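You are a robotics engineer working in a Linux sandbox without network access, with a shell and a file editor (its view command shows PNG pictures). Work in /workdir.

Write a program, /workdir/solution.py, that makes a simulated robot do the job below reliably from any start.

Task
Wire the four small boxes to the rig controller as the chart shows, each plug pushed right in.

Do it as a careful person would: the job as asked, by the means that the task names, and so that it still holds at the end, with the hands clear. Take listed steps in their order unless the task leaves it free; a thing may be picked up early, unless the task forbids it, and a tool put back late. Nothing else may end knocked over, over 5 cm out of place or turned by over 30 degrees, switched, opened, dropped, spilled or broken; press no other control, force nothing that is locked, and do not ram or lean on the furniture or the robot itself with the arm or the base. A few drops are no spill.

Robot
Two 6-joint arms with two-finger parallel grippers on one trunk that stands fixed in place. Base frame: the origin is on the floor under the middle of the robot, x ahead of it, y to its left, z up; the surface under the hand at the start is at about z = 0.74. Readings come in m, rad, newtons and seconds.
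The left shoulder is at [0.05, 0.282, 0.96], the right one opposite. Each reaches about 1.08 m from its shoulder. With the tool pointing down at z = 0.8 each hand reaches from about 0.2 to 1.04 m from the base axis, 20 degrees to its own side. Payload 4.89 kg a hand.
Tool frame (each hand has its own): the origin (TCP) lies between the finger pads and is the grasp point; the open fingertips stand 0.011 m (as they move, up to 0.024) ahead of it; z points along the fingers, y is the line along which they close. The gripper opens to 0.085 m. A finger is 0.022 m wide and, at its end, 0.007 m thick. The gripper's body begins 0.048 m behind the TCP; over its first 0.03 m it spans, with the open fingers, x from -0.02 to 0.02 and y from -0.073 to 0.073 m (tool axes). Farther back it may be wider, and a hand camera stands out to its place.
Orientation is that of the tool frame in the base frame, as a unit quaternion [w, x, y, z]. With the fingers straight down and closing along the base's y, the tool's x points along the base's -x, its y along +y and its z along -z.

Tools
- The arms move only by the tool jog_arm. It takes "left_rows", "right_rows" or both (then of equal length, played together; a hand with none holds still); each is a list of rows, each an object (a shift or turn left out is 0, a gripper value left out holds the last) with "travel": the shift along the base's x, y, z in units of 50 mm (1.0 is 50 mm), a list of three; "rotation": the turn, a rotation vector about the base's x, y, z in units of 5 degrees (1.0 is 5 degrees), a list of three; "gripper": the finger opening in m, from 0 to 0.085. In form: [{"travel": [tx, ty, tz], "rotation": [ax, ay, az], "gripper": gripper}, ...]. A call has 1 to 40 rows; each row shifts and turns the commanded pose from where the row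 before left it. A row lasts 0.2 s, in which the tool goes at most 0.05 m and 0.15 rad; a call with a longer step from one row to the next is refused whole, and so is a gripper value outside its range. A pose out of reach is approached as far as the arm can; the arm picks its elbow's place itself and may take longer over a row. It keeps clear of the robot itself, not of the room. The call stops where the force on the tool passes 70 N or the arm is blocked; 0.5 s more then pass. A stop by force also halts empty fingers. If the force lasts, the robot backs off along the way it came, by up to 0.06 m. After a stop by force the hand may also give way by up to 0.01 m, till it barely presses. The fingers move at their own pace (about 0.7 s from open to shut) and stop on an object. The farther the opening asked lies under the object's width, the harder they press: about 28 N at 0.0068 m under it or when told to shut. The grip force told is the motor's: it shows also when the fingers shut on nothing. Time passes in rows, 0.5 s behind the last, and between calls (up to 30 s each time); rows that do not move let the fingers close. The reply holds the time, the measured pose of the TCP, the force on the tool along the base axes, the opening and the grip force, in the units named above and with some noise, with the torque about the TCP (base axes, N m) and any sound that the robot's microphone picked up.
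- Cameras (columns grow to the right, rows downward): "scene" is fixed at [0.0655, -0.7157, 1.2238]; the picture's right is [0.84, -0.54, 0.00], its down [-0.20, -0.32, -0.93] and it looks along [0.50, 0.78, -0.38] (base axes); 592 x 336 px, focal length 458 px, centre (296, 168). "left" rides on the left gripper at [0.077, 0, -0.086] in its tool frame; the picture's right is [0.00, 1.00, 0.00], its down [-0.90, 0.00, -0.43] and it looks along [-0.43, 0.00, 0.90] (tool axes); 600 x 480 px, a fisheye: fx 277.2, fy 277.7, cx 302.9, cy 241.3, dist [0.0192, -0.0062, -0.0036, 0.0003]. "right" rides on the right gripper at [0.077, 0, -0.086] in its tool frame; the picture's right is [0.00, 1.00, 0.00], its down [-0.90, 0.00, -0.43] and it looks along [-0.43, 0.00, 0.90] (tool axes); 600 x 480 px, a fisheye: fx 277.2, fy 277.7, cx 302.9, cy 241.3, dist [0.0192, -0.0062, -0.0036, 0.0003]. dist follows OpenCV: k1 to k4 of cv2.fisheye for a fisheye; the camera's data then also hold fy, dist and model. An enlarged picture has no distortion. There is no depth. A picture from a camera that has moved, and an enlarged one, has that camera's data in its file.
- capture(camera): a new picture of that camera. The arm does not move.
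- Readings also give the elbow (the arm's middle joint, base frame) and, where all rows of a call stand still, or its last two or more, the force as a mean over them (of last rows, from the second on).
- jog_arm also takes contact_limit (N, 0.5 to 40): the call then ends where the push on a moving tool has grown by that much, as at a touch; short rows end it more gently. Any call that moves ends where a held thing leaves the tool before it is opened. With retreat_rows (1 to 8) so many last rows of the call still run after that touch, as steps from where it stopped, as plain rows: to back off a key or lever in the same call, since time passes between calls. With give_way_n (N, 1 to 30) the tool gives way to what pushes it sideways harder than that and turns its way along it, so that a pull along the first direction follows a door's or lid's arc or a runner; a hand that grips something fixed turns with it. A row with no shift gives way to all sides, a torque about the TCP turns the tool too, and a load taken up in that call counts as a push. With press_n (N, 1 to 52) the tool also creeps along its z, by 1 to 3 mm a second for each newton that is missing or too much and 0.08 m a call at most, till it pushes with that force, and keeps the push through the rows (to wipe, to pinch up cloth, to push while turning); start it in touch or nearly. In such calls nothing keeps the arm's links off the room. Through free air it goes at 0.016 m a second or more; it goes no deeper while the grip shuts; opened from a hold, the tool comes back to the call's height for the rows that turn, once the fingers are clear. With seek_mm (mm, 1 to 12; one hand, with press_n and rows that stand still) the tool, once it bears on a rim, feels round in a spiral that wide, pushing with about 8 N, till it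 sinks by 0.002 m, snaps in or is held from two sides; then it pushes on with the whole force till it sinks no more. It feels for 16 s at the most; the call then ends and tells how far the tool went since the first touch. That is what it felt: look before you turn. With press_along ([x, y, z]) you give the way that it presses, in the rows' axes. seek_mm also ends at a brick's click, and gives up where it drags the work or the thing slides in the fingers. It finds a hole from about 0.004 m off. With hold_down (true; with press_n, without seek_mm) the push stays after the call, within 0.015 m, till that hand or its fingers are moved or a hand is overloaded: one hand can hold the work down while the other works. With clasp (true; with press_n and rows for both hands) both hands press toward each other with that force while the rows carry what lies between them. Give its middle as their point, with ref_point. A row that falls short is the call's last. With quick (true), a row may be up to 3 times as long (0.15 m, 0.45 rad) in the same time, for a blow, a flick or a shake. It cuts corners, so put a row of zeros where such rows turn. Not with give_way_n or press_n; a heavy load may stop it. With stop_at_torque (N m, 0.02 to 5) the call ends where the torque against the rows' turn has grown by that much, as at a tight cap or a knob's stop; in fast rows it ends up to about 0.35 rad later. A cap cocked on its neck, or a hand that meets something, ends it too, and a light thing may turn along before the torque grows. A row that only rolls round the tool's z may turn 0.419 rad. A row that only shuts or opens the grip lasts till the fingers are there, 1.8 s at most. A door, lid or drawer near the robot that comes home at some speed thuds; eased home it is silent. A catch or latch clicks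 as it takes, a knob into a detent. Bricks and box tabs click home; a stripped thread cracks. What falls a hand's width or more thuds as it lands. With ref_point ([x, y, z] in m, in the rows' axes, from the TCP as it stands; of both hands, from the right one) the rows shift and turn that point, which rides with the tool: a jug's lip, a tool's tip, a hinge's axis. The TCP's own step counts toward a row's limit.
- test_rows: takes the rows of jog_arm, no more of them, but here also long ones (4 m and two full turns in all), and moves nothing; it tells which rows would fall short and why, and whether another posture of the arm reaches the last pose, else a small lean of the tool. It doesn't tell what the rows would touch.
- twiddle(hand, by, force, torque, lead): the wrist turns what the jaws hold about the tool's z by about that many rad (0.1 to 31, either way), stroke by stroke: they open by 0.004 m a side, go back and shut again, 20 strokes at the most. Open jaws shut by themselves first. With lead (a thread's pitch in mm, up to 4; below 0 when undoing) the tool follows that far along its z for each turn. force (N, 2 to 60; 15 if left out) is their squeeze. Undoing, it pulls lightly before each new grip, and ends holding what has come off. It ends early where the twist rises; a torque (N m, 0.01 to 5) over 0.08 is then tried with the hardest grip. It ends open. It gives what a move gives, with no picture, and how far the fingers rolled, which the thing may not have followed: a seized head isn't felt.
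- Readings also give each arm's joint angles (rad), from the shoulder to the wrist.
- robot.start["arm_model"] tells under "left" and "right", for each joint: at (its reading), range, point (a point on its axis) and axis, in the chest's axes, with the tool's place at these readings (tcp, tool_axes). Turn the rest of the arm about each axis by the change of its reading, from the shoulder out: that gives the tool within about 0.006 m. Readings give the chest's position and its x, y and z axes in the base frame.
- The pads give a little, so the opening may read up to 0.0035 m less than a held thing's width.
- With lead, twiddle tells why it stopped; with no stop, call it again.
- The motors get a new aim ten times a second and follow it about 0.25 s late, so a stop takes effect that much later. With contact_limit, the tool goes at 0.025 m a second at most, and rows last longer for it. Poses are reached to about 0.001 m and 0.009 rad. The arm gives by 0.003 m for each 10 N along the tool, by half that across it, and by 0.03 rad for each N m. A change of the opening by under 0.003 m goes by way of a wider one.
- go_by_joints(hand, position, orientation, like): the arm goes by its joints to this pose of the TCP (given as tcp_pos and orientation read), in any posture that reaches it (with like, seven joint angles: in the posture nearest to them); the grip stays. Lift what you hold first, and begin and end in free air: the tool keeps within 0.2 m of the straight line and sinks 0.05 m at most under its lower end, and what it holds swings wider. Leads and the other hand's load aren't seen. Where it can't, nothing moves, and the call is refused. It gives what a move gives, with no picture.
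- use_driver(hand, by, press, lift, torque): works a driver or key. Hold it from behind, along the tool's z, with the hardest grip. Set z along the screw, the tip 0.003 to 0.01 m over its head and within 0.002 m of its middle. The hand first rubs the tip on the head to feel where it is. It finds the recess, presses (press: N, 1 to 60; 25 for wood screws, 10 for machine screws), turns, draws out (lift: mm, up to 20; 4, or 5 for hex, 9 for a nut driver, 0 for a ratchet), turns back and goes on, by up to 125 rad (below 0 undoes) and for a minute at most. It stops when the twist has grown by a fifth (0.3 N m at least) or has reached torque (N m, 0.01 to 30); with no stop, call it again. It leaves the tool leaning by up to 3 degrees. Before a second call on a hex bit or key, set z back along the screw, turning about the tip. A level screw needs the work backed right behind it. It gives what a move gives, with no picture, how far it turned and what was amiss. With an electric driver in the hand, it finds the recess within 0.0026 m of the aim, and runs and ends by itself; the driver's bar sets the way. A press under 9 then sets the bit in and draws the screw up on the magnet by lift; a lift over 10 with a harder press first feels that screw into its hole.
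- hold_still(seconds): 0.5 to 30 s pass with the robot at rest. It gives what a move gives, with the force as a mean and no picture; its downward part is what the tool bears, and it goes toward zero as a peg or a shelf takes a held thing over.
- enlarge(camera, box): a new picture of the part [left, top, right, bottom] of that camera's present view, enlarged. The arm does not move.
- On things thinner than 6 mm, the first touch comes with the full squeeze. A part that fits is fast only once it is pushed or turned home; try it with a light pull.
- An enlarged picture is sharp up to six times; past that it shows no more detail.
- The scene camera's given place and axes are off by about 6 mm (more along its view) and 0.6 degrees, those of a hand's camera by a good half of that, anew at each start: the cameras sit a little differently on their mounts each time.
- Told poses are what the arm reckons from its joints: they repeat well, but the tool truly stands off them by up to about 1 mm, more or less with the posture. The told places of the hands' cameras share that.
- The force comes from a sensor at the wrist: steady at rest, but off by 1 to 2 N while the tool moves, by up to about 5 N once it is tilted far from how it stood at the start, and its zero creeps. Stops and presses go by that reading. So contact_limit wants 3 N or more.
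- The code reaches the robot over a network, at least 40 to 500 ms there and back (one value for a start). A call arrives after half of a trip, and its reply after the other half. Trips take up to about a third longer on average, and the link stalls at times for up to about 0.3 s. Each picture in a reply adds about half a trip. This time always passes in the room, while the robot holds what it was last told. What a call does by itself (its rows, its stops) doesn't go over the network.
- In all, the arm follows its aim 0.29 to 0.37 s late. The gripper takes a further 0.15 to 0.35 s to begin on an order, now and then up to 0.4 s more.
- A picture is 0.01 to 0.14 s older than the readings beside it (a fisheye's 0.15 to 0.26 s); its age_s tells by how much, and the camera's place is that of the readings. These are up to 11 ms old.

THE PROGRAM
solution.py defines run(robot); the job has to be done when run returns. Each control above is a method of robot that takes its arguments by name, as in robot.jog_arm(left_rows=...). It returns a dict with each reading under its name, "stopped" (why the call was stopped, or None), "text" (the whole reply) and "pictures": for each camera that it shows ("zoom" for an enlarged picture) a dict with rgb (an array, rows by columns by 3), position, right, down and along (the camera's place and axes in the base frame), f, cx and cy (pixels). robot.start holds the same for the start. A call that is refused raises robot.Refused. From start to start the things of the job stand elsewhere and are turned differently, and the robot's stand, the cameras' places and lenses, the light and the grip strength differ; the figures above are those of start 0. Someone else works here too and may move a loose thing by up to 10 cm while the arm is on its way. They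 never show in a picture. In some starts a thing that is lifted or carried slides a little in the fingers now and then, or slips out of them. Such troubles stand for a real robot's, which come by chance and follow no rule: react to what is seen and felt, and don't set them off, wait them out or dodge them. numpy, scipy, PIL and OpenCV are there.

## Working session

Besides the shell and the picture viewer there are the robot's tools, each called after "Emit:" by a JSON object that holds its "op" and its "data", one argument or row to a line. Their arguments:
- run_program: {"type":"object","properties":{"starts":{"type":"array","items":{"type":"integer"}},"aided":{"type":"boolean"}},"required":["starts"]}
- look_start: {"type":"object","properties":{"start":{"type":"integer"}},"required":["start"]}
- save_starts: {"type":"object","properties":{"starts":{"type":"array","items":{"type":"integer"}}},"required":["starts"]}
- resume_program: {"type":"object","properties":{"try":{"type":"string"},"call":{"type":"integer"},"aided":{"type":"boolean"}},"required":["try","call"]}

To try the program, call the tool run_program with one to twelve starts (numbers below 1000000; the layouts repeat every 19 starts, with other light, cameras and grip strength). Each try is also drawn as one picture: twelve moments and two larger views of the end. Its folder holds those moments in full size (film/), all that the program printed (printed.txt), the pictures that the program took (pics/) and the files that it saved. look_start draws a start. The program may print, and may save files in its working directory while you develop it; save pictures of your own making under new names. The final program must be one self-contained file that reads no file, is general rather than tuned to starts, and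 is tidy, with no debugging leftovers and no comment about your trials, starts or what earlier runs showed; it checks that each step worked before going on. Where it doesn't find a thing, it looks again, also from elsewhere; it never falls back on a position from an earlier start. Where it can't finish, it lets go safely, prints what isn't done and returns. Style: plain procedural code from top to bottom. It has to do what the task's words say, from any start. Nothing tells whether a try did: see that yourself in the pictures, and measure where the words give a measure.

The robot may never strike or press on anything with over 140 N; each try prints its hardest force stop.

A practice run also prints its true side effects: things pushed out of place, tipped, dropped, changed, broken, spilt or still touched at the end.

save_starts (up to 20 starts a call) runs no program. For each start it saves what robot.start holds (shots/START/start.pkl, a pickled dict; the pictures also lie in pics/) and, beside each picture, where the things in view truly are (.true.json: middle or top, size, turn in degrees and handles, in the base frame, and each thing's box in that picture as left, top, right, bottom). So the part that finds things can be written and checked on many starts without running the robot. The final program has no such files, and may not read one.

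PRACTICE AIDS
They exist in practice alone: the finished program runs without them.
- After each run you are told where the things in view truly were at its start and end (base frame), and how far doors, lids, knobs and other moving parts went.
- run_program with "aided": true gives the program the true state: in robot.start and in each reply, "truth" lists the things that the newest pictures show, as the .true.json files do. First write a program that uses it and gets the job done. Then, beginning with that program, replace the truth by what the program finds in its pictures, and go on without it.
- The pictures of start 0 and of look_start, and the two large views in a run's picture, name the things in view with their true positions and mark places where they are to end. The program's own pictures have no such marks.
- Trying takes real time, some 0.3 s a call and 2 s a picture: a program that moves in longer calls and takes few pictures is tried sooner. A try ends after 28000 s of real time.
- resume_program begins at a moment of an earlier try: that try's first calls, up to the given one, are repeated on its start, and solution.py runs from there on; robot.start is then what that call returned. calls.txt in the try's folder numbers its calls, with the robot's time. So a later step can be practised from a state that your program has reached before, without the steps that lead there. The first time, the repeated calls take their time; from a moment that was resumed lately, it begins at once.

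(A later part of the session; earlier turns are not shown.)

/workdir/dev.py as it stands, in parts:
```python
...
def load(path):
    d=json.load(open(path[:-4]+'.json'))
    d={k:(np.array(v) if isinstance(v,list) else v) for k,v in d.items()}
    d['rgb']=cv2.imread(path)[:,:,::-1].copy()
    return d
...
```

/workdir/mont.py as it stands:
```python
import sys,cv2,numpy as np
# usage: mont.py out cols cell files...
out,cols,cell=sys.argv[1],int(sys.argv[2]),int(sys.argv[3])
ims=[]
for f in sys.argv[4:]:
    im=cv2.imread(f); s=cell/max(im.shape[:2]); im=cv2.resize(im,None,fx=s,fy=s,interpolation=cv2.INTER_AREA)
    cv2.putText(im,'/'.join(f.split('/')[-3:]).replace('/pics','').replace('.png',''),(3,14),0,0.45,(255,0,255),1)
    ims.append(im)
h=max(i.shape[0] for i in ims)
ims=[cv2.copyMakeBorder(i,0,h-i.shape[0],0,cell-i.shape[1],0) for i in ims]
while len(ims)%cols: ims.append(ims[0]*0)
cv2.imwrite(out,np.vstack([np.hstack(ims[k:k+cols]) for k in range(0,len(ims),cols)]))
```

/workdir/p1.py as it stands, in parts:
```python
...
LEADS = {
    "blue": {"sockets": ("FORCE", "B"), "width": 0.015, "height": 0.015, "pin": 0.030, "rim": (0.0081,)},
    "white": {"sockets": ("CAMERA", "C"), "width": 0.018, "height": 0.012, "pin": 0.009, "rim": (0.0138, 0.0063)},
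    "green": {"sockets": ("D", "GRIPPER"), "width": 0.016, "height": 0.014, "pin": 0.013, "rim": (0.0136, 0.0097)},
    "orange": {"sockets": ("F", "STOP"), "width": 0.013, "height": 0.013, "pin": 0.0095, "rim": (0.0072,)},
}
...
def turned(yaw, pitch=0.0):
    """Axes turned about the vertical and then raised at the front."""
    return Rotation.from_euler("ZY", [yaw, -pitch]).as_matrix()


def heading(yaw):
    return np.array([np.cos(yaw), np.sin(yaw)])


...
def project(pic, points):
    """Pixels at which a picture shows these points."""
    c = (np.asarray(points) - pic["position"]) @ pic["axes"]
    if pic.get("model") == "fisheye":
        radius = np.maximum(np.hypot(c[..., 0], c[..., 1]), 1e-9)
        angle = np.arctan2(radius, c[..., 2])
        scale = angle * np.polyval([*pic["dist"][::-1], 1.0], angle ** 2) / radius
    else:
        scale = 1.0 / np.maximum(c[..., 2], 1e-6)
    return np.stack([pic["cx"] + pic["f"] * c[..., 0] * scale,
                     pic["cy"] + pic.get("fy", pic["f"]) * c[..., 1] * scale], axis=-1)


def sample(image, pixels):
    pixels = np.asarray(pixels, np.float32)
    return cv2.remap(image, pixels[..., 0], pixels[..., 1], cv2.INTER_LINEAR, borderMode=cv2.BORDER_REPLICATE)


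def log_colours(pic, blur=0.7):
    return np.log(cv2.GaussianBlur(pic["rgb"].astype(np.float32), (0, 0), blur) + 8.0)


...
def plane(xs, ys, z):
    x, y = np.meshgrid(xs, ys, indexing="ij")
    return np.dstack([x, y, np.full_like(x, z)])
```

View /workdir/v/a.png

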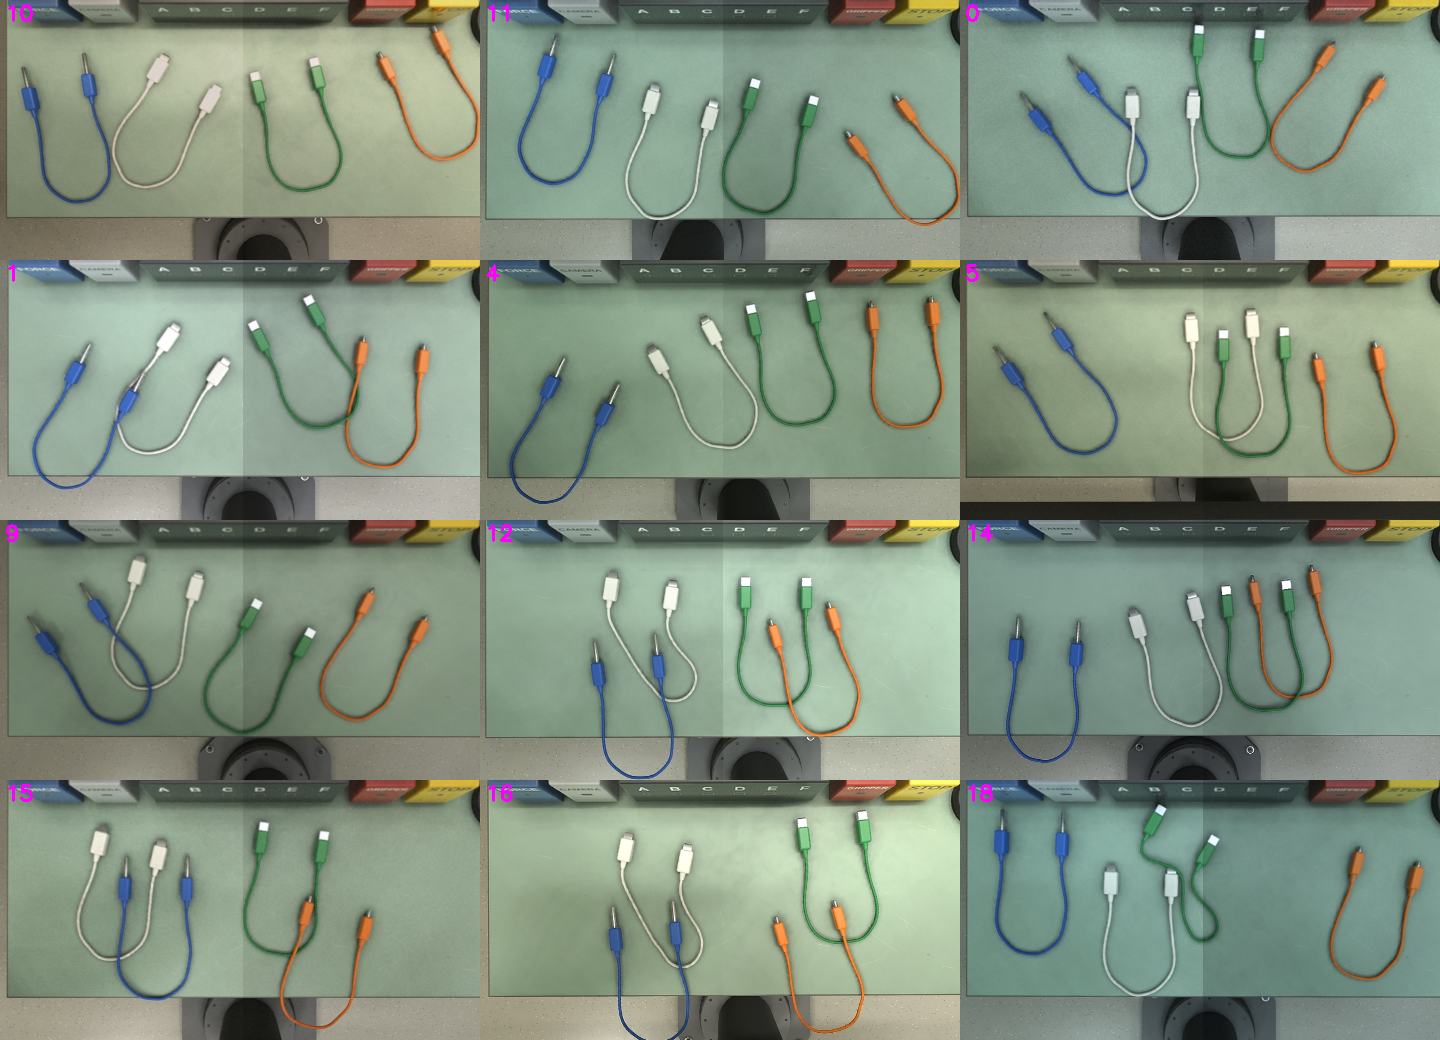

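```bash
cd /workdir && cat > t_col.py <<'E'
import pickle
exec(open('p1.py').read())
ALL=pickle.load(open('all.pkl','rb'))
def torig(pic,rig):
    M=turned(rig[3]); o=rig[:3]-[0,0,0.04]
    return dict(pic,position=(pic['position']-o)@M,axes=M.T@np.array([pic['right'],pic['down'],pic['along']]).T)
np.set_printoptions(precision=2,suppress=True,linewidth=200)
for s,E in ALL.items():
  for h in ('left','right'):
    rig=E[h]['rig']; tiles=[torig(p,rig) for p in E[h]['top']]
    L=[log_colours(t) for t in tiles]
    tab=[np.median(sample(l,project(t,plane(np.arange(-.25,-.03,.005),sg*np.arange(0,.3,.005),0))).reshape(-1,3),0) for l,t,sg in zip(L,tiles,(1,-1))]
    out=f'{s:2d}{h[0]} T {tab[0].mean():.2f} {tab[0]-tab[0][1]}'.replace(' 0.  ','')+f' {(tab[1]-tab[1][1])[::2]}'
    for c in LEADS:
        x=[x for x in E['truth'] if x['name']==c+' plug'][0]
        P=np.r_[np.array(x['centre'][:2])+heading(np.radians(x['yaw']+90))*(0.005-LEADS[c]['pin']/2)-rig[:2],LEADS[c]['height']]
        k=0 if P[1]>0 else 1
        v=sample(L[k],project(tiles[k],P[None,None]))[0,0]-tab[k]
        out+=f' {c[0]} {v}'
    print(out)
E
python t_col.py; python - <<'E'
import pickle,numpy as np
s=pickle.load(open('/workdir/shots/0/start.pkl','rb'))
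print([ (j['at'],j['range']) for j in s['arm_model']['left']['joints']] if 'joints' in s['arm_model']['left'] else s['arm_model']['left'])
print(s.keys()); print({k:v for k,v in s['pictures']['left'].items() if k!='rgb'})
E
ls runs/006_start12/pics | tr '\n' ' '
```

```text
10l T 5.30 [-0.08  -0.16] [-0.06 -0.16] b [-0.95 -0.59  0.05] w [0.27 0.19 0.34] g [-0.22  0.   -0.16] o [ 0.28 -0.08 -0.33]
10r T 5.06 [-0.06  -0.17] [-0.04 -0.18] b [-0.91 -0.55  0.1 ] w [0.36 0.26 0.4 ] g [-0.17  0.04 -0.11] o [ 0.33 -0.03 -0.28]
11l T 5.05 [-0.17  -0.1 ] [-0.15 -0.1 ] b [-0.82 -0.46  0.21] w [0.46 0.32 0.38] g [-0.46 -0.06 -0.32] o [ 0.43 -0.23 -0.75]
11r T 5.06 [-0.18  -0.1 ] [-0.16 -0.1 ] b [-0.85 -0.48  0.19] w [0.45 0.31 0.37] g [-0.51 -0.1  -0.38] o [ 0.49 -0.15 -0.69]
19l T 4.98 [-0.12  -0.12] [-0.11 -0.12] b [-0.94 -0.57  0.1 ] w [0.44 0.3  0.37] g [-0.45 -0.05 -0.29] o [ 0.48 -0.13 -0.59]
19r T 5.06 [-0.17  -0.08] [-0.16 -0.08] b [-0.98 -0.6   0.08] w [0.49 0.36 0.42] g [-0.47 -0.09 -0.33] o [ 0.47 -0.16 -0.66]
20l T 5.18 [-0.15  -0.13] [-0.13 -0.13] b [-0.95 -0.55  0.1 ] w [0.42 0.29 0.38] g [-0.43 -0.05 -0.29] o [ 0.42 -0.13 -0.56]
20r T 5.20 [-0.12  -0.08] [-0.11 -0.09] b [-0.92 -0.55  0.1 ] w [0.43 0.3  0.39] g [-0.43 -0.08 -0.3 ] o [ 0.47 -0.12 -0.59]
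23l T 4.98 [-0.14  -0.17] [-0.12 -0.16] b [-0.97 -0.61  0.07] w [0.49 0.35 0.42] g [-0.41 -0.03 -0.3 ] o [ 0.51 -0.11 -0.66]
23r T 4.97 [-0.17  -0.17] [-0.14 -0.16] b [-0.97 -0.6   0.11] w [0.51 0.37 0.44] g [-0.43 -0.07 -0.31] o [ 0.5  -0.16 -0.72]
24l T 5.09 [-0.11  -0.15] [-0.09 -0.16] b [-0.99 -0.65  0.02] w [0.51 0.4  0.5 ] g [-0.33 -0.03 -0.26] o [ 0.43 -0.21 -0.8 ]
24r T 5.02 [-0.1   -0.19] [-0.08 -0.18] b [-0.96 -0.61  0.08] w [0.55 0.46 0.57] g [-0.26  0.02 -0.18] o [ 0.47 -0.12 -0.56]
28l T 4.94 [-0.11  -0.15] [-0.08 -0.13] b [-0.96 -0.65  0.02] w [0.54 0.41 0.48] g [-0.53 -0.15 -0.42] o [ 0.45 -0.18 -0.66]
28r T 4.85 [-0.13  -0.16] [-0.1  -0.14] b [-0.95 -0.6   0.08] w [0.6  0.46 0.54] g [-0.53 -0.15 -0.4 ] o [ 0.48 -0.14 -0.59]
31l T 5.07 [-0.14  -0.16] [-0.13 -0.16] b [-0.85 -0.53  0.12] w [0.46 0.33 0.4 ] g [-0.41 -0.06 -0.28] o [ 0.42 -0.16 -0.56]
31r T 5.07 [-0.14  -0.12] [-0.13 -0.12] b [-0.86 -0.53  0.11] w [0.49 0.36 0.43] g [-0.37 -0.04 -0.25] o [ 0.38 -0.18 -0.57]
33l T 5.04 [-0.13  -0.09] [-0.11 -0.09] b [-1.01 -0.62  0.06] w [0.48 0.33 0.39] g [-0.43 -0.04 -0.28] o [ 0.48 -0.17 -0.58]
33r T 4.95 [-0.18  -0.07] [-0.16 -0.07] b [-0.96 -0.57  0.11] w [0.45 0.31 0.36] g [-0.43 -0.08 -0.3 ] o [ 0.45 -0.18 -0.53]
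34l T 5.01 [-0.1   -0.15] [-0.09 -0.15] b [-0.78 -0.45  0.21] w [0.49 0.37 0.43] g [-0.44 -0.05 -0.31] o [ 0.44 -0.23 -0.81]
34r T 5.03 [-0.11  -0.14] [-0.1  -0.14] b [-0.81 -0.52  0.13] w [0.51 0.38 0.45] g [-0.49 -0.1  -0.36] o [ 0.4  -0.28 -0.89]
35l T 5.12 [-0.11  -0.14] [-0.1  -0.14] b [-0.82 -0.53  0.1 ] w [0.48 0.37 0.48] g [-0.36 -0.02 -0.25] o [ 0.34 -0.17 -0.55]
35r T 5.05 [-0.1   -0.17] [-0.1  -0.17] b [-0.89 -0.58  0.07] w [0.53 0.43 0.55] g [-0.34  0.01 -0.22] o [ 0.32 -0.18 -0.57]
37l T 4.92 [-0.18  -0.12] [-0.16 -0.11] b [-0.9  -0.53  0.14] w [0.49 0.34 0.4 ] g [-0.45 -0.08 -0.32] o [ 0.48 -0.2  -0.75]
37r T 4.97 [-0.25  -0.06] [-0.23 -0.07] b [-0.87 -0.51  0.16] w [0.52 0.37 0.42] g [-0.46 -0.1  -0.33] o [ 0.53 -0.15 -0.69]
{'at': [0.07383, 0.13491, 0.0, 1.53205, 1.66679, 1.57097, 0.07383], 'range': [[-2.96706, 2.96706], [-1.65806, 1.95477], [0.0, 0.0], [0.03491, 2.86234], [-1.15192, 4.76475], [-2.96706, 2.96706], [-3.05433, 3.05433]], 'point': [[0.06, 0.42, 0.0], [0.0498, 0.2824, 0.0], [0.0498, 0.2824, 0.0], [0.1165, 0.4088, 0.4211], [0.5056, 0.3801, 0.3835], [0.4963, 0.2534, 0.3835], [0.596, 0.2461, 0.2835]], 'axis': [[0.0, 0.0, -1.0], [0.0737, 0.9973, 0.0], [0.0, 0.0, 0.0], [0.0737, 0.9973, 0.0], [-0.0737, -0.9973, 0.0], [0.9973, -0.0737, -0.0002], [0.0001, -0.0002, 1.0]], 'slides': [False, False, False, False, False, False, False], 'tcp': [0.596, 0.2461, 0.1414], 'tool_axes': [[-1.0, 0.0, 0.0001], [0.0, 1.0, 0.0002], [-0.0001, 0.0002, -1.0]]}
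dict_keys(['stopped', 'text', 't', 'left_tcp_pos', 'left_orientation', 'left_force', 'left_ft_torque', 'left_opening', 'left_grasp_force', 'left_joint angles', 'left_elbow', 'right_tcp_pos', 'right_orientation', 'right_force', 'right_ft_torque', 'right_opening', 'right_grasp_force', 'right_joint angles', 'right_elbow', 'chest position', 'chest axes', 'pictures', 'arm_model'])
{'position': array([0.5193, 0.2459, 1.1877]), 'right': array([-7.0e-04,  1.0e+00, -1.5e-03]), 'down': array([0.9032, 0.0013, 0.4291]), 'along': array([ 0.4291, -0.0011, -0.9032]), 'f': 277.2, 'cx': 302.9, 'cy': 241.3, 'fy': 277.7, 'dist': array([ 0.0192, -0.0062, -0.0036,  0.0003]), 'model': 'fisheye', 'age_s': 0.175}
000_left.json 000_left.png 000_right.json 000_right.png 000_scene.json 000_scene.png 003_left.json 003_left.png 004_right.json 004_right.png 010_zoom.json 010_zoom.png 011_zoom.json 011_zoom.png 012_zoom.json 012_zoom.png 016_zoom.json 016_zoom.png 017_zoom.json 017_zoom.png 018_zoom.json 018_zoom.png 020_left.json 020_left.png 023_left.json 023_left.png 025_zoom.json 025_zoom.png 031_zoom.json 031_zoom.png 035_zoom.json 035_zoom.png 040_left.json 040_left.png 042_left.json 042_left.png 045_zoom.json 045_zoom.png 050_zoom.json 050_zoom.png 054_zoom.json 054_zoom.png 059_left.json 059_left.png 061_left.json 061_left.png 064_zoom.json 064_zoom.png 069_zoom.json 069_zoom.png 073_zoom.json 073_zoom.png 078_left.json 078_left.png 080_left.json 080_left.png 083_zoom.json 083_zoom.png 088_zoom.json 088_zoom.png 091_zoom.json 091_zoom.png 096_left.json 096_left.png 101_zoom.json 101_zoom.png 102_zoom.json 102_zoom.png 103_zoom.json 103_zoom.png 106_zoom.json 106_zoom.png 107_zoom.json 107_zoom.png 108_zoom.json 108_zoom.png 111_right.json 111_right.png 113_right.json 113_right.png 116_zoom.json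 116_zoom.png 120_zoom.json 120_zoom.png 124_zoom.json 124_zoom.png 129_right.json 129_right.png 131_right.json 131_right.png 134_zoom.json 134_zoom.png 138_zoom.json 138_zoom.png 142_zoom.json 142_zoom.png 147_right.json 147_right.png 149_right.json 149_right.png 151_zoom.json 151_zoom.png 156_zoom.json 156_zoom.png 159_zoom.json 159_zoom.png 164_right.json 164_right.png 166_right.json 166_right.png 168_zoom.json 168_zoom.png 173_zoom.json 173_zoom.png 177_zoom.json 177_zoom.png 181_right.json 181_right.png 
```

```bash
cd /workdir && P=runs/006_start12/pics; python mont.py v/a.png 6 250 $P/025_zoom.png $P/031_zoom.png $P/035_zoom.png $P/064_zoom.png $P/069_zoom.png $P/073_zoom.png $P/116_zoom.png $P/120_zoom.png $P/124_zoom.png $P/151_zoom.png $P/156_zoom.png $P/159_zoom.png $P/023_left.png $P/042_left.png $P/061_left.png $P/080_left.png $P/131_right.png $P/166_right.png
```

```text
(no output)
```

View /workdir/v/a.png

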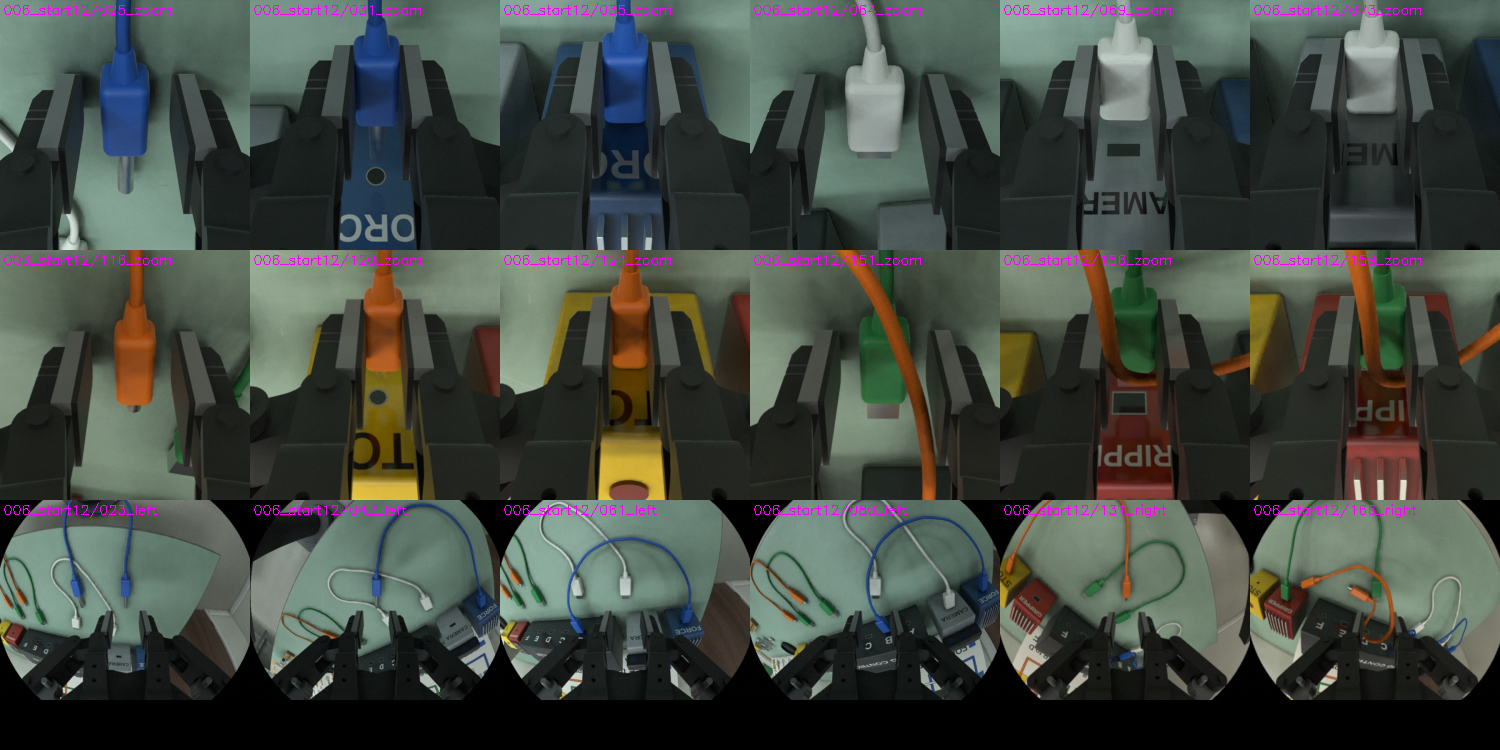

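```bash
cd /workdir && sed -n '/^def run/,$p' solution.py; grep -n "seek\|down\|shut" runs/006_start0/log.txt | cut -c1-260 | head -30; cat runs/006_start12/printed.txt | head -30
```

```text
def run(robot):
    S["r"] = robot.start
    D = {"start": robot.start, "cal": {}, "fingers": {}}
    for h, s in (("left", 1), ("right", -1)):
        move(robot, h, [([0.42, s * 0.17 + 0.02, 0.98], tool_axes(0, 0))])
    rough, q = find_rig_roughly([robot.capture(camera=h)["pictures"][h] for h in ("left", "right")])
    D["rough"] = rough
    rig = np.array([rough[0], rough[1], TABLE_Z + SOCKET_HEIGHT, rough[2]])
    park(robot, "right")
    for hand, side in (("left", 1), ("right", -1)):
        views = []
        for u, yaw, tilt, back in ((0.25, -30, 25, 0.04), (0.16, 0, 0, 0.06), (0.14, 0, 38, 0.04), (0.10, 30, 15, 0.04), (0.07, 0, 15, 0.03)):
            move(robot, hand, [(rig[:3] + side * u * leftward(rig[3]) - back * heading(rig[3]) + 0.09 * UP, tool_axes(side * np.radians(yaw), np.radians(tilt)))])
            note("", hand, robot.hold_still(seconds=0.5))
            for n in (("FORCE", "CAMERA", "B") if side > 0 else ("STOP", "GRIPPER", "F")):
                if abs(SOCKETS[n] - side * u) < 0.14:
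                    views.append((n, pose(hand), look_at(robot, hand, socket_place(rig, n), 100)))
        D["cal"][hand] = views
        move(robot, hand, [(rig[:3] + [-0.2, side * 0.1, 0.13], tool_axes(0, 0))], grip=0.03)
        note("", hand, robot.hold_still(seconds=0.5))
        D["fingers"][hand] = (S["r"][hand + "_opening"], pose(hand), robot.enlarge(camera=hand, box=[220, 230, 380, 390])["pictures"]["zoom"])
        move(robot, hand, [(rig[:3] + [-0.06, 0, 0.375], tool_axes(0, 0))])
        note("", hand, robot.hold_still(seconds=0.5))
        D[hand + "_top"] = (pose(hand), [look_at(robot, hand, rig[:3] + [-0.15, y, -0.04], 200) for y in (0.17, -0.17)])
        D["truth"] = robot.capture(camera=hand)["truth"]
        if side > 0: park(robot, hand)
    pickle.dump(D, open("data.pkl", "wb"))
11:    down 20.8 [0.3797, 0.2379, 0.7661] F [-0.1, 0.4, 0.5] open 0.0294 0.0 []
12:    shut 22.5 [0.3796, 0.238, 0.7662] F [-0.3, -0.2, 0.2] open 0.0154 27.9 []
14:    seek 35.0 [0.4961, 0.2699, 0.8001] F [-2.8, -0.2, -0.3] open 0.0147 27.7 ['the left tool went since the first touch: [0.0139, 0.0002, 0.0006]', 'stopped in row 3 (left hand): it sank and bears again, or is held from']
18:    down 44.8 [0.441, 0.1852, 0.7658] F [0.3, -0.9, 0.8] open 0.0288 0.0 []
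19:    shut 46.4 [0.4409, 0.1851, 0.7659] F [0.2, -0.4, 1.3] open 0.0154 27.6 []
21:    seek 56.3 [0.4913, 0.0743, 0.7996] F [-0.2, 0.5, -0.5] open 0.0147 28.1 ['the left tool went since the first touch: [0.0178, 0.0001, 0.0002]', 'stopped in row 3 (left hand): it sank and bears again, or is held from']
25:    down 66.1 [0.3995, 0.1188, 0.7667] F [2.3, -1.9, 3.4] open 0.032 1.1 []
26:    shut 71.9 [0.3989, 0.1188, 0.7677] F [1.8, -1.8, 7.1] open 0.0192 28.0 []
```

```bash
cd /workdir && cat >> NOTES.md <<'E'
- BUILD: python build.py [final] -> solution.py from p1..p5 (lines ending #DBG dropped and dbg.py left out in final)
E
cat > p1.py <<'E'
"""Wire the four small boxes to the rig controller.

The program finds the rig, then repeats: look at the leads from above, plan an order in which no finger
meets another lead and no two leads get knotted, and make the plan's first move.

Lengths are in metres. Once the rig is found, places are given in its frame: the origin lies on the table
under the middle of the controller's front, x points into the sockets, y to the left and z up. A plug's
place is (x, y, z, yaw) of the middle of its body.
"""
from collections import Counter
from dataclasses import dataclass
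from functools import lru_cache
from heapq import heappop, heappush
from itertools import combinations, count, product
from types import SimpleNamespace

import cv2
import numpy as np
from scipy import ndimage, sparse
from scipy.optimize import least_squares
from scipy.sparse.csgraph import dijkstra
from scipy.spatial.transform import Rotation

# The chart: each lead's two sockets (left one first), with the sizes of its plugs and of the sockets' rims.
LEADS = {
    "blue": {"sockets": ("FORCE", "B"), "width": 0.015, "height": 0.015, "pin": 0.030, "rim": (0.0081,)},
    "white": {"sockets": ("CAMERA", "C"), "width": 0.018, "height": 0.012, "pin": 0.009, "rim": (0.0138, 0.0063)},
    "green": {"sockets": ("D", "GRIPPER"), "width": 0.016, "height": 0.014, "pin": 0.013, "rim": (0.0136, 0.0097)},
    "orange": {"sockets": ("F", "STOP"), "width": 0.013, "height": 0.013, "pin": 0.0095, "rim": (0.0072,)},
}
COLOUR_OF = {name: colour for colour, lead in LEADS.items() for name in lead["sockets"]}
SOCKET_Y = {"FORCE": 0.2555, "CAMERA": 0.178, "B": 0.06, "C": 0.02,
            "D": -0.02, "F": -0.10, "GRIPPER": -0.178, "STOP": -0.2555}
SOCKET_Z, RIG_TOP, TABLE_Z = 0.040, 0.095, 0.74
BODY, BOOT, CABLE = 0.032, 0.010, 0.30
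GRIP_BACK, FINGER_PLAY, FINGER_TIP = 0.006, 0.005, 0.024
AHEAD, LEFT, UP = np.eye(3)


# ---------------------------------------------------------------- geometry and pictures

def turned(yaw, pitch=0.0):
    """Axes turned about the vertical and then raised at the front."""
    return Rotation.from_euler("ZY", [yaw, -pitch]).as_matrix()


def tool_axes(yaw, tilt=0.0):
    """The tool pointing down, with its camera behind it and its fingers leaning forward by the tilt."""
    return turned(yaw, tilt) @ np.diag([-1.0, 1.0, -1.0])


def heading(yaw):
    return np.array([np.cos(yaw), np.sin(yaw)])


def wrapped(angle):
    return (angle + np.pi) % (2 * np.pi) - np.pi


def ramp(value, low, high):
    return np.clip((value - low) / (high - low), 0.0, 1.0)


def plane(xs, ys, z):
    x, y = np.meshgrid(xs, ys, indexing="ij")
    return np.dstack([x, y, np.full_like(x, z)])


def socket_place(name):
    return np.array([0.0, SOCKET_Y[name], SOCKET_Z])


def home_place(name):
    return -BODY / 2, SOCKET_Y[name], SOCKET_Z, 0.0


def is_lying(place):
    return place[2] < SOCKET_Z / 2


def project(pic, points):
    """Pixels at which a picture shows these points."""
    c = (np.asarray(points) - pic["position"]) @ pic["axes"]
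    if pic.get("model") == "fisheye":
        radius = np.maximum(np.hypot(c[..., 0], c[..., 1]), 1e-9)
        angle = np.arctan2(radius, c[..., 2])
        scale = angle * np.polyval([*pic["dist"][::-1], 1.0], angle ** 2) / radius
    else:
        scale = 1.0 / np.maximum(c[..., 2], 1e-6)
    return np.stack([pic["cx"] + pic["f"] * c[..., 0] * scale,
                     pic["cy"] + pic.get("fy", pic["f"]) * c[..., 1] * scale], axis=-1)


def sample(image, pixels):
    pixels = np.asarray(pixels, np.float32)
    return cv2.remap(image, pixels[..., 0], pixels[..., 1], cv2.INTER_LINEAR, borderMode=cv2.BORDER_REPLICATE)


def log_colours(pic):
    return np.log(cv2.GaussianBlur(pic["rgb"].astype(np.float32), (0, 0), 0.7) + 8.0)


def at_height(points, eye, seen_at, height):
    """Where the lines of sight through points (x, y) at one height pass another height."""
    return eye[:2] + (points - eye[:2]) * np.asarray((eye[2] - height) / (eye[2] - seen_at))[..., None]
E
cat > p2.py <<'E'


# ---------------------------------------------------------------- moving and looking

def new_hand(robot, name, side):
    """A hand's last readings, the frame it works in, and its camera in the tool's frame."""
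    hand = SimpleNamespace(robot=robot, name=name, side=side, reply=robot.start,
                           origin=np.zeros(3), frame=np.eye(3), mount=np.zeros(6))
    position, axes = tool_pose(hand)
    pic = placed(hand, robot.start["pictures"][name])
    hand.lens = dict(pic, position=(pic["position"] - position) @ axes, axes=axes.T @ pic["axes"], tool=np.eye(3))
    return hand


def reading(hand, name):
    return hand.reply[f"{hand.name}_{name}"]


def tool_pose(hand):
    axes = Rotation.from_quat(np.roll(reading(hand, "orientation"), -1)).as_matrix()
    return (np.asarray(reading(hand, "tcp_pos")) - hand.origin) @ hand.frame, hand.frame.T @ axes


def jog(hand, rows, **options):
    hand.reply = hand.robot.jog_arm(**{f"{hand.name}_rows": rows}, **options)
    note(hand, options)  #DBG
    return hand.reply


def move(hand, stops, step=0.04, opening=None, **options):
    """Go through (position, axes) stops in straight lines, and tell whether the last one was reached."""
    rows = []
    for (position, axes), (next_position, next_axes) in zip([tool_pose(hand)] + stops, stops):
        shift = hand.frame @ (next_position - position)
        turn = hand.frame @ Rotation.from_matrix(next_axes @ axes.T).as_rotvec()
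        parts = int(max(np.linalg.norm(shift) / step, np.linalg.norm(turn) / 0.12)) + 1
        row = {"travel": (shift / parts / 0.05).tolist(), "rotation": (np.degrees(turn) / parts / 5).tolist()}
        rows += [row if opening is None else dict(row, gripper=opening)] * parts
    for first in range(0, len(rows), 40):
        if jog(hand, rows[first:first + 40], **options)["stopped"]:
            return False
    return np.linalg.norm(tool_pose(hand)[0] - stops[-1][0]) < 0.005


def travel(hand, position, axes, opening=None):
    """Go to a pose by way of a height at which the fingers pass over the rig."""
    here, here_axes = tool_pose(hand)
    clear = TABLE_Z - hand.origin[2] + RIG_TOP + 0.05
    stops = [(np.r_[here[:2], max(here[2], clear)], here_axes), (np.r_[position[:2], max(position[2], clear)], axes)]
    return move(hand, stops + [(np.asarray(position), axes)], opening=opening)


def park(hand):
    travel(hand, (np.array([0.42, 0.45 * hand.side, 1.02]) - hand.origin) @ hand.frame, tool_axes(0.0))


def remounted(pic, mount):
    """The picture with its camera shifted and turned on the tool by a small correction."""
    tool = pic["tool"]
    turn = tool @ Rotation.from_rotvec(mount[3:]).as_matrix() @ tool.T
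    return dict(pic, position=pic["position"] + tool @ mount[:3], axes=turn @ pic["axes"])


def placed(hand, pic):
    """The picture with its camera's place and axes in the hand's frame."""
    axes = hand.frame.T @ np.column_stack([pic["right"], pic["down"], pic["along"]])
    position = (np.asarray(pic["position"]) - hand.origin) @ hand.frame
    return remounted(dict(pic, position=position, axes=axes, tool=tool_pose(hand)[1]), hand.mount)


def zoom(hand, point, size):
    """An enlarged picture of so many pixels round a point, taken at rest."""
    hand.reply = hand.robot.hold_still(seconds=0.5)
    position, axes = tool_pose(hand)
    pixel = project(remounted(hand.lens, hand.mount), (np.asarray(point) - position) @ axes)
    left, top = np.clip(pixel - size / 2, 0, np.array(hand.lens["rgb"].shape[1::-1]) - size).astype(int).tolist()
    reply = hand.robot.enlarge(camera=hand.name, box=[left, top, left + size, top + size])
    keep(hand, reply)  #DBG
    return placed(hand, reply["pictures"]["zoom"])


# ---------------------------------------------------------------- finding the rig

def match_boxes(pics):
    """The rig's (x, y, yaw) at which its blue, red and yellow boxes best fit the pictures, and how well."""
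    across, height = [g.ravel() for g in np.meshgrid(np.linspace(-0.025, 0.025, 5), [0.004, 0.012, 0.025, 0.06])]
    maps = []
    for pic in pics:
        colours = log_colours(pic)
        table = sample(colours, project(pic, plane(np.arange(0.33, 0.52, 0.004), np.arange(-0.25, 0.25, 0.004), TABLE_Z)))
        r, g, b = np.moveaxis(colours - np.median(table[table[..., 1] > 3.5], axis=0), -1, 0)
        lit = np.maximum(np.maximum(r, g), b) > -1.3
        maps.append({"FORCE": ramp(b - r, 0.25, 0.55) * lit, "GRIPPER": ramp(r - g, 0.6, 0.9) * lit,
                     "STOP": ramp(g - b, 0.5, 0.8) * (r - g < 0.7) * lit})
    best = np.array([0.58, 0.0, 0.0])
    for spans, counts in (((0.22, 0.3, 0.24), (38, 51, 13)), ((0.014, 0.014, 0.04), (15, 15, 17))):
        grid = np.meshgrid(*[middle + np.linspace(-span, span, n) for middle, span, n in zip(best, spans, counts)])
        x, y, yaw = [g.ravel() for g in grid]
        ahead = np.stack([np.cos(yaw), np.sin(yaw), 0 * yaw], axis=-1)[:, None]
        middle = np.stack([x, y, np.full_like(x, TABLE_Z)], axis=-1)[:, None]
        scores = 0.0
        for (pic, shown), name in product(zip(pics, maps), maps[0]):
            foot = middle + (SOCKET_Y[name] + across[:, None]) * np.cross(UP, ahead)
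            face, before = foot + height[:, None] * UP, foot[:, :10] - height[:10, None] * ahead
            on_face, on_table = [sample(np.float32(shown[name]), project(pic, p)).mean(1) for p in (face, before)]
            scores = scores + (on_face - on_table) / (3 * len(pics))
        best = np.array([x, y, yaw])[:, scores.argmax()]
    return best, scores.max()


def find_socket(pic, name):
    """The pixel of a socket's middle, from its bright rim; None if it doesn't show."""
    rim, step, reach = LEADS[COLOUR_OF[name]]["rim"], 0.00015, 100
    half = int((max(rim) / 2 + 0.0015) / step)
    across, height = np.meshgrid(*[np.arange(-half - reach, half + reach + 1) * step] * 2)
    pixels = project(pic, socket_place(name) + across[..., None] * LEFT + height[..., None] * UP)
    seen = sample(log_colours(pic).mean(2), pixels)
    across, height = across[reach:-reach, reach:-reach], height[reach:-reach, reach:-reach]
    if len(rim) == 1:
        out = np.hypot(across, height) - rim[0] / 2
    else:
        out = np.maximum(abs(across) - rim[0] / 2, abs(height) - rim[1] / 2)
    matches = []
    for panel in (0.0, 0.4, 1.0):
        model = cv2.GaussianBlur(np.float32(np.where(abs(out) < 0.0003, 1.0, panel * (out > 0))), (0, 0), 1.2)
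        matches.append(cv2.matchTemplate(seen, model, cv2.TM_CCOEFF_NORMED, mask=np.float32(abs(out) < 0.0014)))
    match = np.nan_to_num(matches, posinf=0.0, neginf=0.0).max(axis=0)
    row, col = np.unravel_index(match.argmax(), match.shape)
    return pixels[row + half, col + half] if 0.7 < match[row, col] < 1.01 else None


def measure_rig(hand):
    """Look at the sockets from several sides, and fit the rig's frame and the camera's mount to what is seen."""
    names = ("FORCE", "CAMERA", "B") if hand.side > 0 else ("STOP", "GRIPPER", "F")
    sights = []
    for y, back, yaw, tilt in ((0.25, 0.04, -30, 25), (0.16, 0.08, 0, 0), (0.14, 0.04, 0, 38),
                               (0.10, 0.04, 30, 15), (0.07, 0.03, 0, 15)):
        travel(hand, [-back, hand.side * y, 0.135], tool_axes(np.radians(hand.side * yaw), np.radians(tilt)), 0.085)
        for name in names:
            if abs(SOCKET_Y[name] - hand.side * y) < 0.14:
                pic = zoom(hand, socket_place(name), 100)
                pixel = find_socket(pic, name)
                if pixel is not None:
                    sights.append((name, pic, pixel))
    if len(sights) < 6:
        return False

    def misfit(v):
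        return np.concatenate([v[4:] / 0.004] + [
            (project(remounted(pic, v[4:]), v[:3] + turned(v[3]) @ socket_place(name)) - pixel) / pic["f"] / 0.0012
            for name, pic, pixel in sights])

    fit = least_squares(misfit, np.zeros(10), x_scale=1e-3, loss="soft_l1", f_scale=2.0)
    log("rig", hand.name, len(sights), fit.x * 1000, np.sort(abs(fit.fun))[[len(fit.fun) // 2, -1]])  #DBG
    if np.median(abs(fit.fun)) > 2.0:
        return False
    hand.origin, hand.frame, hand.mount = hand.origin + hand.frame @ fit.x[:3], hand.frame @ turned(fit.x[3]), fit.x[4:]
    log("   origin", hand.origin)  #DBG
    return True


def find_rig(hands):
    """Give each hand the rig's frame, trying from other places if the rig isn't made out."""
    for x, y, z in ((0.42, 0.02, 0.98), (0.36, 0.12, 1.05), (0.46, -0.08, 1.05)):
        pics = []
        for hand in hands:
            hand.origin, hand.frame, hand.mount = np.zeros(3), np.eye(3), np.zeros(6)
            here, axes = tool_pose(hand)
            move(hand, [(np.array([x, here[1], here[2]]), axes), (np.array([x, y + 0.17 * hand.side, z]), tool_axes(0.0))])
        for hand in hands:
            pics.append(placed(hand, hand.robot.capture(camera=hand.name)["pictures"][hand.name]))
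        (rig_x, rig_y, rig_yaw), score = match_boxes(pics)
        log("rough", np.array([rig_x, rig_y, rig_yaw, score]))  #DBG
        if score < 0.25:
            continue
        for hand in hands:
            hand.origin, hand.frame = np.array([rig_x, rig_y, TABLE_Z]), turned(rig_yaw)
            park(hand)
        measured = []
        for hand in hands:
            measured.append(measure_rig(hand))
            park(hand)
        if all(measured):
            return True
    return False
E
cat > p3.py <<'E'


# ---------------------------------------------------------------- seeing the leads from above

MAP_CORNER, MAP_SHAPE, MAP_STEP, MAP_Z = np.array([-0.37, -0.38]), (380, 760), 0.001, 0.005
PLUG_POINTS, CABLE_POINTS = 16, 76


@dataclass(eq=False)
class Lead:
    """A lead's two plug places, and points (x, y, z, half width) along it from one pin's tip to the other's."""
    colour: str
    ends: tuple
    line: np.ndarray
    seen: bool


def colour_scores(seen, table):
    """How much each pixel of a picture of log colours looks like each lead; table marks pixels of mostly table."""
    r, g, b = np.moveaxis(seen - np.median(seen[table], axis=0), -1, 0)
    around = cv2.medianBlur(np.uint8(np.clip(seen[..., 0] * 100 - 305, 0, 255)), 61) / 100 + 3.055
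    lift = seen[..., 0] - np.maximum(around, np.median(seen[table][:, 0]) - 0.15)
    return {"blue": ramp(b - r, 0.25, 0.75) * ramp(b - g, 0.1, 0.3),
            "white": ramp(lift, 0.06, 0.2) * ramp(r - b, 0.3, 0.18),
            "green": ramp(g - r, 0.08, 0.25) * ramp(g - b, 0.02, 0.12),
            "orange": ramp(r - g, 0.17, 0.4) * ramp(r - b, 0.3, 0.6)}


def lead_maps(tiles):
    """One map of the table for each lead's colour, from pictures of its right and left half."""
    ground = plane(*[corner + MAP_STEP * np.arange(n) for corner, n in zip(MAP_CORNER, MAP_SHAPE)], MAP_Z)
    halves = [colour_scores(sample(log_colours(pic), project(pic, part)),
                            (abs(part[..., 0] + 0.14) < 0.11) & (abs(part[..., 1]) < 0.3))
              for pic, part in zip(tiles, np.split(ground, 2, axis=1))]
    return {colour: np.float32(np.hstack([half[colour] for half in halves]) * (ground[..., 0] < 0)) for colour in LEADS}


def on_map(image, points):
    return ndimage.map_coordinates(image, ((np.asarray(points) - MAP_CORNER) / MAP_STEP).T, order=1)


def lying_plugs(maps, colour, taken):
    """Matches (x, y, yaw) of a plug's outline on the map, best first, away from the points that are taken."""
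    hidden = np.maximum.reduce([maps[other] for other in LEADS if other != colour])
    own, hidden = [cv2.resize(m, None, fx=0.5, fy=0.5, interpolation=cv2.INTER_AREA) for m in (maps[colour], hidden)]
    x, y = np.meshgrid(*[np.arange(-20, 21) * 2 * MAP_STEP] * 2, indexing="ij")
    best, best_yaw = np.zeros_like(own), np.zeros_like(own)
    for yaw in np.radians(np.arange(-180, 180, 5)):
        along, across = x * np.cos(yaw) + y * np.sin(yaw), abs(y * np.cos(yaw) - x * np.sin(yaw))
        out = np.maximum(abs(along) - BODY / 2, across - LEADS[colour]["width"] / 2)
        body = ramp(-out, -0.001, 0.001)
        tail = ramp(-across, -0.003, -0.001) * (along < -BODY / 2) * (along > -0.036)
        margin = ramp(out, 0.0, 0.002) * (out < 0.006) * (across > 0.006)
        front = (along > BODY / 2 + 0.002) * (along < 0.036) * (across < 0.003)
        inside = 0.7 * body / body.sum() + 0.3 * tail / tail.sum()
        outside = 0.8 * margin / margin.sum() + 0.1 * front / front.sum()
        match = cv2.filter2D(own, -1, inside - outside) + 0.4 * cv2.filter2D(hidden, -1, inside)
        best_yaw[match > best] = yaw
        best = np.maximum(best, match)
    cells = plane(*[c + MAP_STEP * (2 * np.arange(n) + 0.5) for c, n in zip(MAP_CORNER, own.shape)], 0.0)[..., :2]
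    plugs = []
    while len(taken) + len(plugs) < 2:
        for point in taken + plugs:
            best[np.linalg.norm(cells - point[:2], axis=-1) < 0.016] = 0.0
        cell = np.unravel_index(best.argmax(), best.shape)
        log("      match", colour, cells[cell], best[cell], quiet=best[cell] > 0.7)  #DBG
        if best[cell] < 0.55:
            break
        plugs.append(np.r_[cells[cell], best_yaw[cell]])
    return plugs


def resampled(line, points):
    run = np.r_[0, np.cumsum(np.linalg.norm(np.diff(line, axis=0), axis=1))]
    return np.stack([np.interp(np.linspace(0, run[-1], points), run, column) for column in line.T], axis=1)


def trace_cable(maps, colour, start, end):
    """The cheapest way on the map along the lead's colour from one boot to the other."""
    lit = np.maximum(cv2.GaussianBlur(maps[colour], (0, 0), 1.0), 0.15 * np.maximum.reduce(list(maps.values())))
    cost = 1.0 / (0.02 + lit.ravel() ** 2)
    cell = np.arange(cost.size).reshape(MAP_SHAPE)
    links = [(cell[1:], cell[:-1], 1.0), (cell[:, 1:], cell[:, :-1], 1.0),
             (cell[1:, 1:], cell[:-1, :-1], 1.41), (cell[1:, :-1], cell[:-1, 1:], 1.41)]
    weights = np.concatenate([(step * (cost[a] + cost[b])).ravel() for a, b, step in links])
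    pairs = tuple(np.concatenate([link[k].ravel() for link in links]) for k in (0, 1))
    first, last = [cell[tuple(np.clip((p - MAP_CORNER) / MAP_STEP, 0, np.array(MAP_SHAPE) - 1).astype(int))]
                   for p in (start, end)]
    graph = sparse.csr_matrix((weights, pairs), (cost.size, cost.size))
    before = dijkstra(graph, directed=False, indices=last, return_predecessors=True)[1]
    way = [first]
    while way[-1] != last:
        way.append(before[way[-1]])
    line = MAP_CORNER + MAP_STEP * np.stack(np.unravel_index(way, MAP_SHAPE), axis=1)
    return resampled(ndimage.gaussian_filter1d(line, 4, axis=0, mode="nearest"), CABLE_POINTS)


def boot_of(place):
    return np.array(place[:2]) - (BODY / 2 + BOOT) * heading(place[3])


def cable_heights(ends):
    """A cable leaves each plug level and sags to the table."""
    run = np.linspace(0, CABLE, CABLE_POINTS)
    return 0.002 + sum((end[2] - 0.002) * np.cos(np.pi / 2 * ramp(s, 0.0, 0.03 + 3.3 * end[2])) ** 2
                       for end, s in zip(ends, (run, run[::-1])))


def lead_through(colour, ends, cable, seen):
    along = np.linspace(BODY / 2 + LEADS[colour]["pin"], -BODY / 2 - BOOT, PLUG_POINTS, endpoint=False)
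    half = np.where(abs(along) <= BODY / 2, LEADS[colour]["width"] / 2, 0.004)
    first, last = [np.c_[end[:2] + np.outer(along, heading(end[3])), np.full_like(along, end[2]), half] for end in ends]
    middle = np.c_[cable, cable_heights(ends), np.full(CABLE_POINTS, 0.002)]
    return Lead(colour, tuple(ends), np.vstack([first, middle, last[::-1]]), seen)


def crossings(a, b):
    """For each crossing of two lines: the nearest point of each, and from which side (1 or -1) b passes a."""
    da, db, gap = np.diff(a[:, :2], axis=0)[:, None], np.diff(b[:, :2], axis=0), b[:-1, :2] - a[:-1, None, :2]
    det, s, t = [u[..., 0] * v[..., 1] - u[..., 1] * v[..., 0] for u, v in ((da, db), (gap, db), (gap, da))]
    s, t = [share / np.where(det == 0, 1e-15, det) for share in (s, t)]
    return [(i + round(s[i, j]), j + round(t[i, j]), int(np.sign(det[i, j])))
            for i, j in zip(*np.nonzero((s >= 0) & (s < 1) & (t >= 0) & (t < 1)))]


def read_lead(maps, eye, colour, tried):
    """A lead as the maps show it; only a socket that was tried can hold a plug. None if a plug doesn't show."""
    ends, taken = [None, None], []
    for end, name in enumerate(LEADS[colour]["sockets"]):
        if name in tried:
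            body = plane(-np.arange(0.014, 0.065, 0.001), SOCKET_Y[name] + np.array([-0.0045, 0.0, 0.0045]), 0.0)
            body = at_height(body[..., :2], eye, SOCKET_Z + 0.004, MAP_Z)
            shown = ndimage.uniform_filter1d(on_map(maps[colour], body).mean(axis=0), 15)
            log("      socket", name, shown.max(), quiet=shown.max() > 0.85)  #DBG
            if shown.max() > 0.65:
                ends[end] = home_place(name)
                taken.append(at_height(np.array(ends[end][:2]), eye, SOCKET_Z, MAP_Z))
    height = LEADS[colour]["height"] / 2
    for plug in lying_plugs(maps, colour, taken):
        ends[ends.index(None)] = (*at_height(plug[:2], eye, MAP_Z, height), height, plug[2])
    if None in ends:
        return None
    cable = trace_cable(maps, colour, *[at_height(boot_of(end), eye, end[2], MAP_Z) for end in ends])
    cable = at_height(cable, eye, MAP_Z, cable_heights(ends))
    x, y = np.vstack([ends[0][:2], cable, ends[1][:2]]).T
    if not taken and x @ np.roll(y, -1) < y @ np.roll(x, -1):
        ends, cable = ends[::-1], cable[::-1]
    return lead_through(colour, ends, cable, True)


def read_crossings(maps, eye, leads):
    """For each lead, the signed count of its passes under each other lead; the upper line is raised there."""
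    under = Counter()
    for a, b in combinations(leads, 2):
        flat = [at_height(lead.line[:, :2], eye, lead.line[:, 2], MAP_Z) for lead in (a, b)]
        for i, j, side in crossings(*flat):
            shown = []
            for lead, line, k in zip((a, b), flat, (i, j)):
                on_plug = min(k, len(line) - 1 - k) < PLUG_POINTS
                shown.append(max(on_map(maps[lead.colour], [(flat[0][i] + flat[1][j]) / 2])[0], 0.35 * on_plug))
            (top, k), (low, n) = ((a, i), (b, j)) if shown[0] > shown[1] else ((b, j), (a, i))
            under[low.colour, top.colour] += side
            log("   cross", top.colour, k, "over", low.colour, n, side, np.array(shown))  #DBG
            draped = low.line[n, 2:].sum() + 0.002 - 0.15 * np.linalg.norm(top.line[:, :2] - top.line[k, :2], axis=1)
            top.line[:, 2] = np.maximum(top.line[:, 2], draped)
    return under


def survey(hand, tried):
    """The four leads and their crossings, seen from above; from other places too if a plug doesn't show."""
    for x, y, z in ((-0.06, 0.0, 0.415), (0.0, 0.1, 0.45), (-0.1, -0.1, 0.45)):
        travel(hand, [x, y, z], tool_axes(0.0))
        tiles = [zoom(hand, [-0.17, side * 0.175, 0.0], 220 + int(300 * abs(y))) for side in (-1, 1)]
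        maps, eye = lead_maps(tiles), tiles[0]["position"]
        leads = tuple(read_lead(maps, eye, colour, tried) for colour in LEADS)
        draw(hand, tiles, maps, leads)  #DBG
        if None not in leads:
            return leads, read_crossings(maps, eye, leads)
    return None, None
E
cat > p4.py <<'E'


# ---------------------------------------------------------------- planning the next move

# Corners of the gripper's front in the tool's frame, and the pairs of leads as (lower, upper).
GRIPPER_FRONT = np.array([(x, side * y, z) for side in (-1, 1) for x, y, z in (
    (-0.011, 0.021, 0.024), (-0.02, 0.04, -0.025), (-0.02, 0.066, -0.055), (-0.037, 0.066, -0.07))])
PAIRS = [(a, b) for a in LEADS for b in LEADS if a != b]


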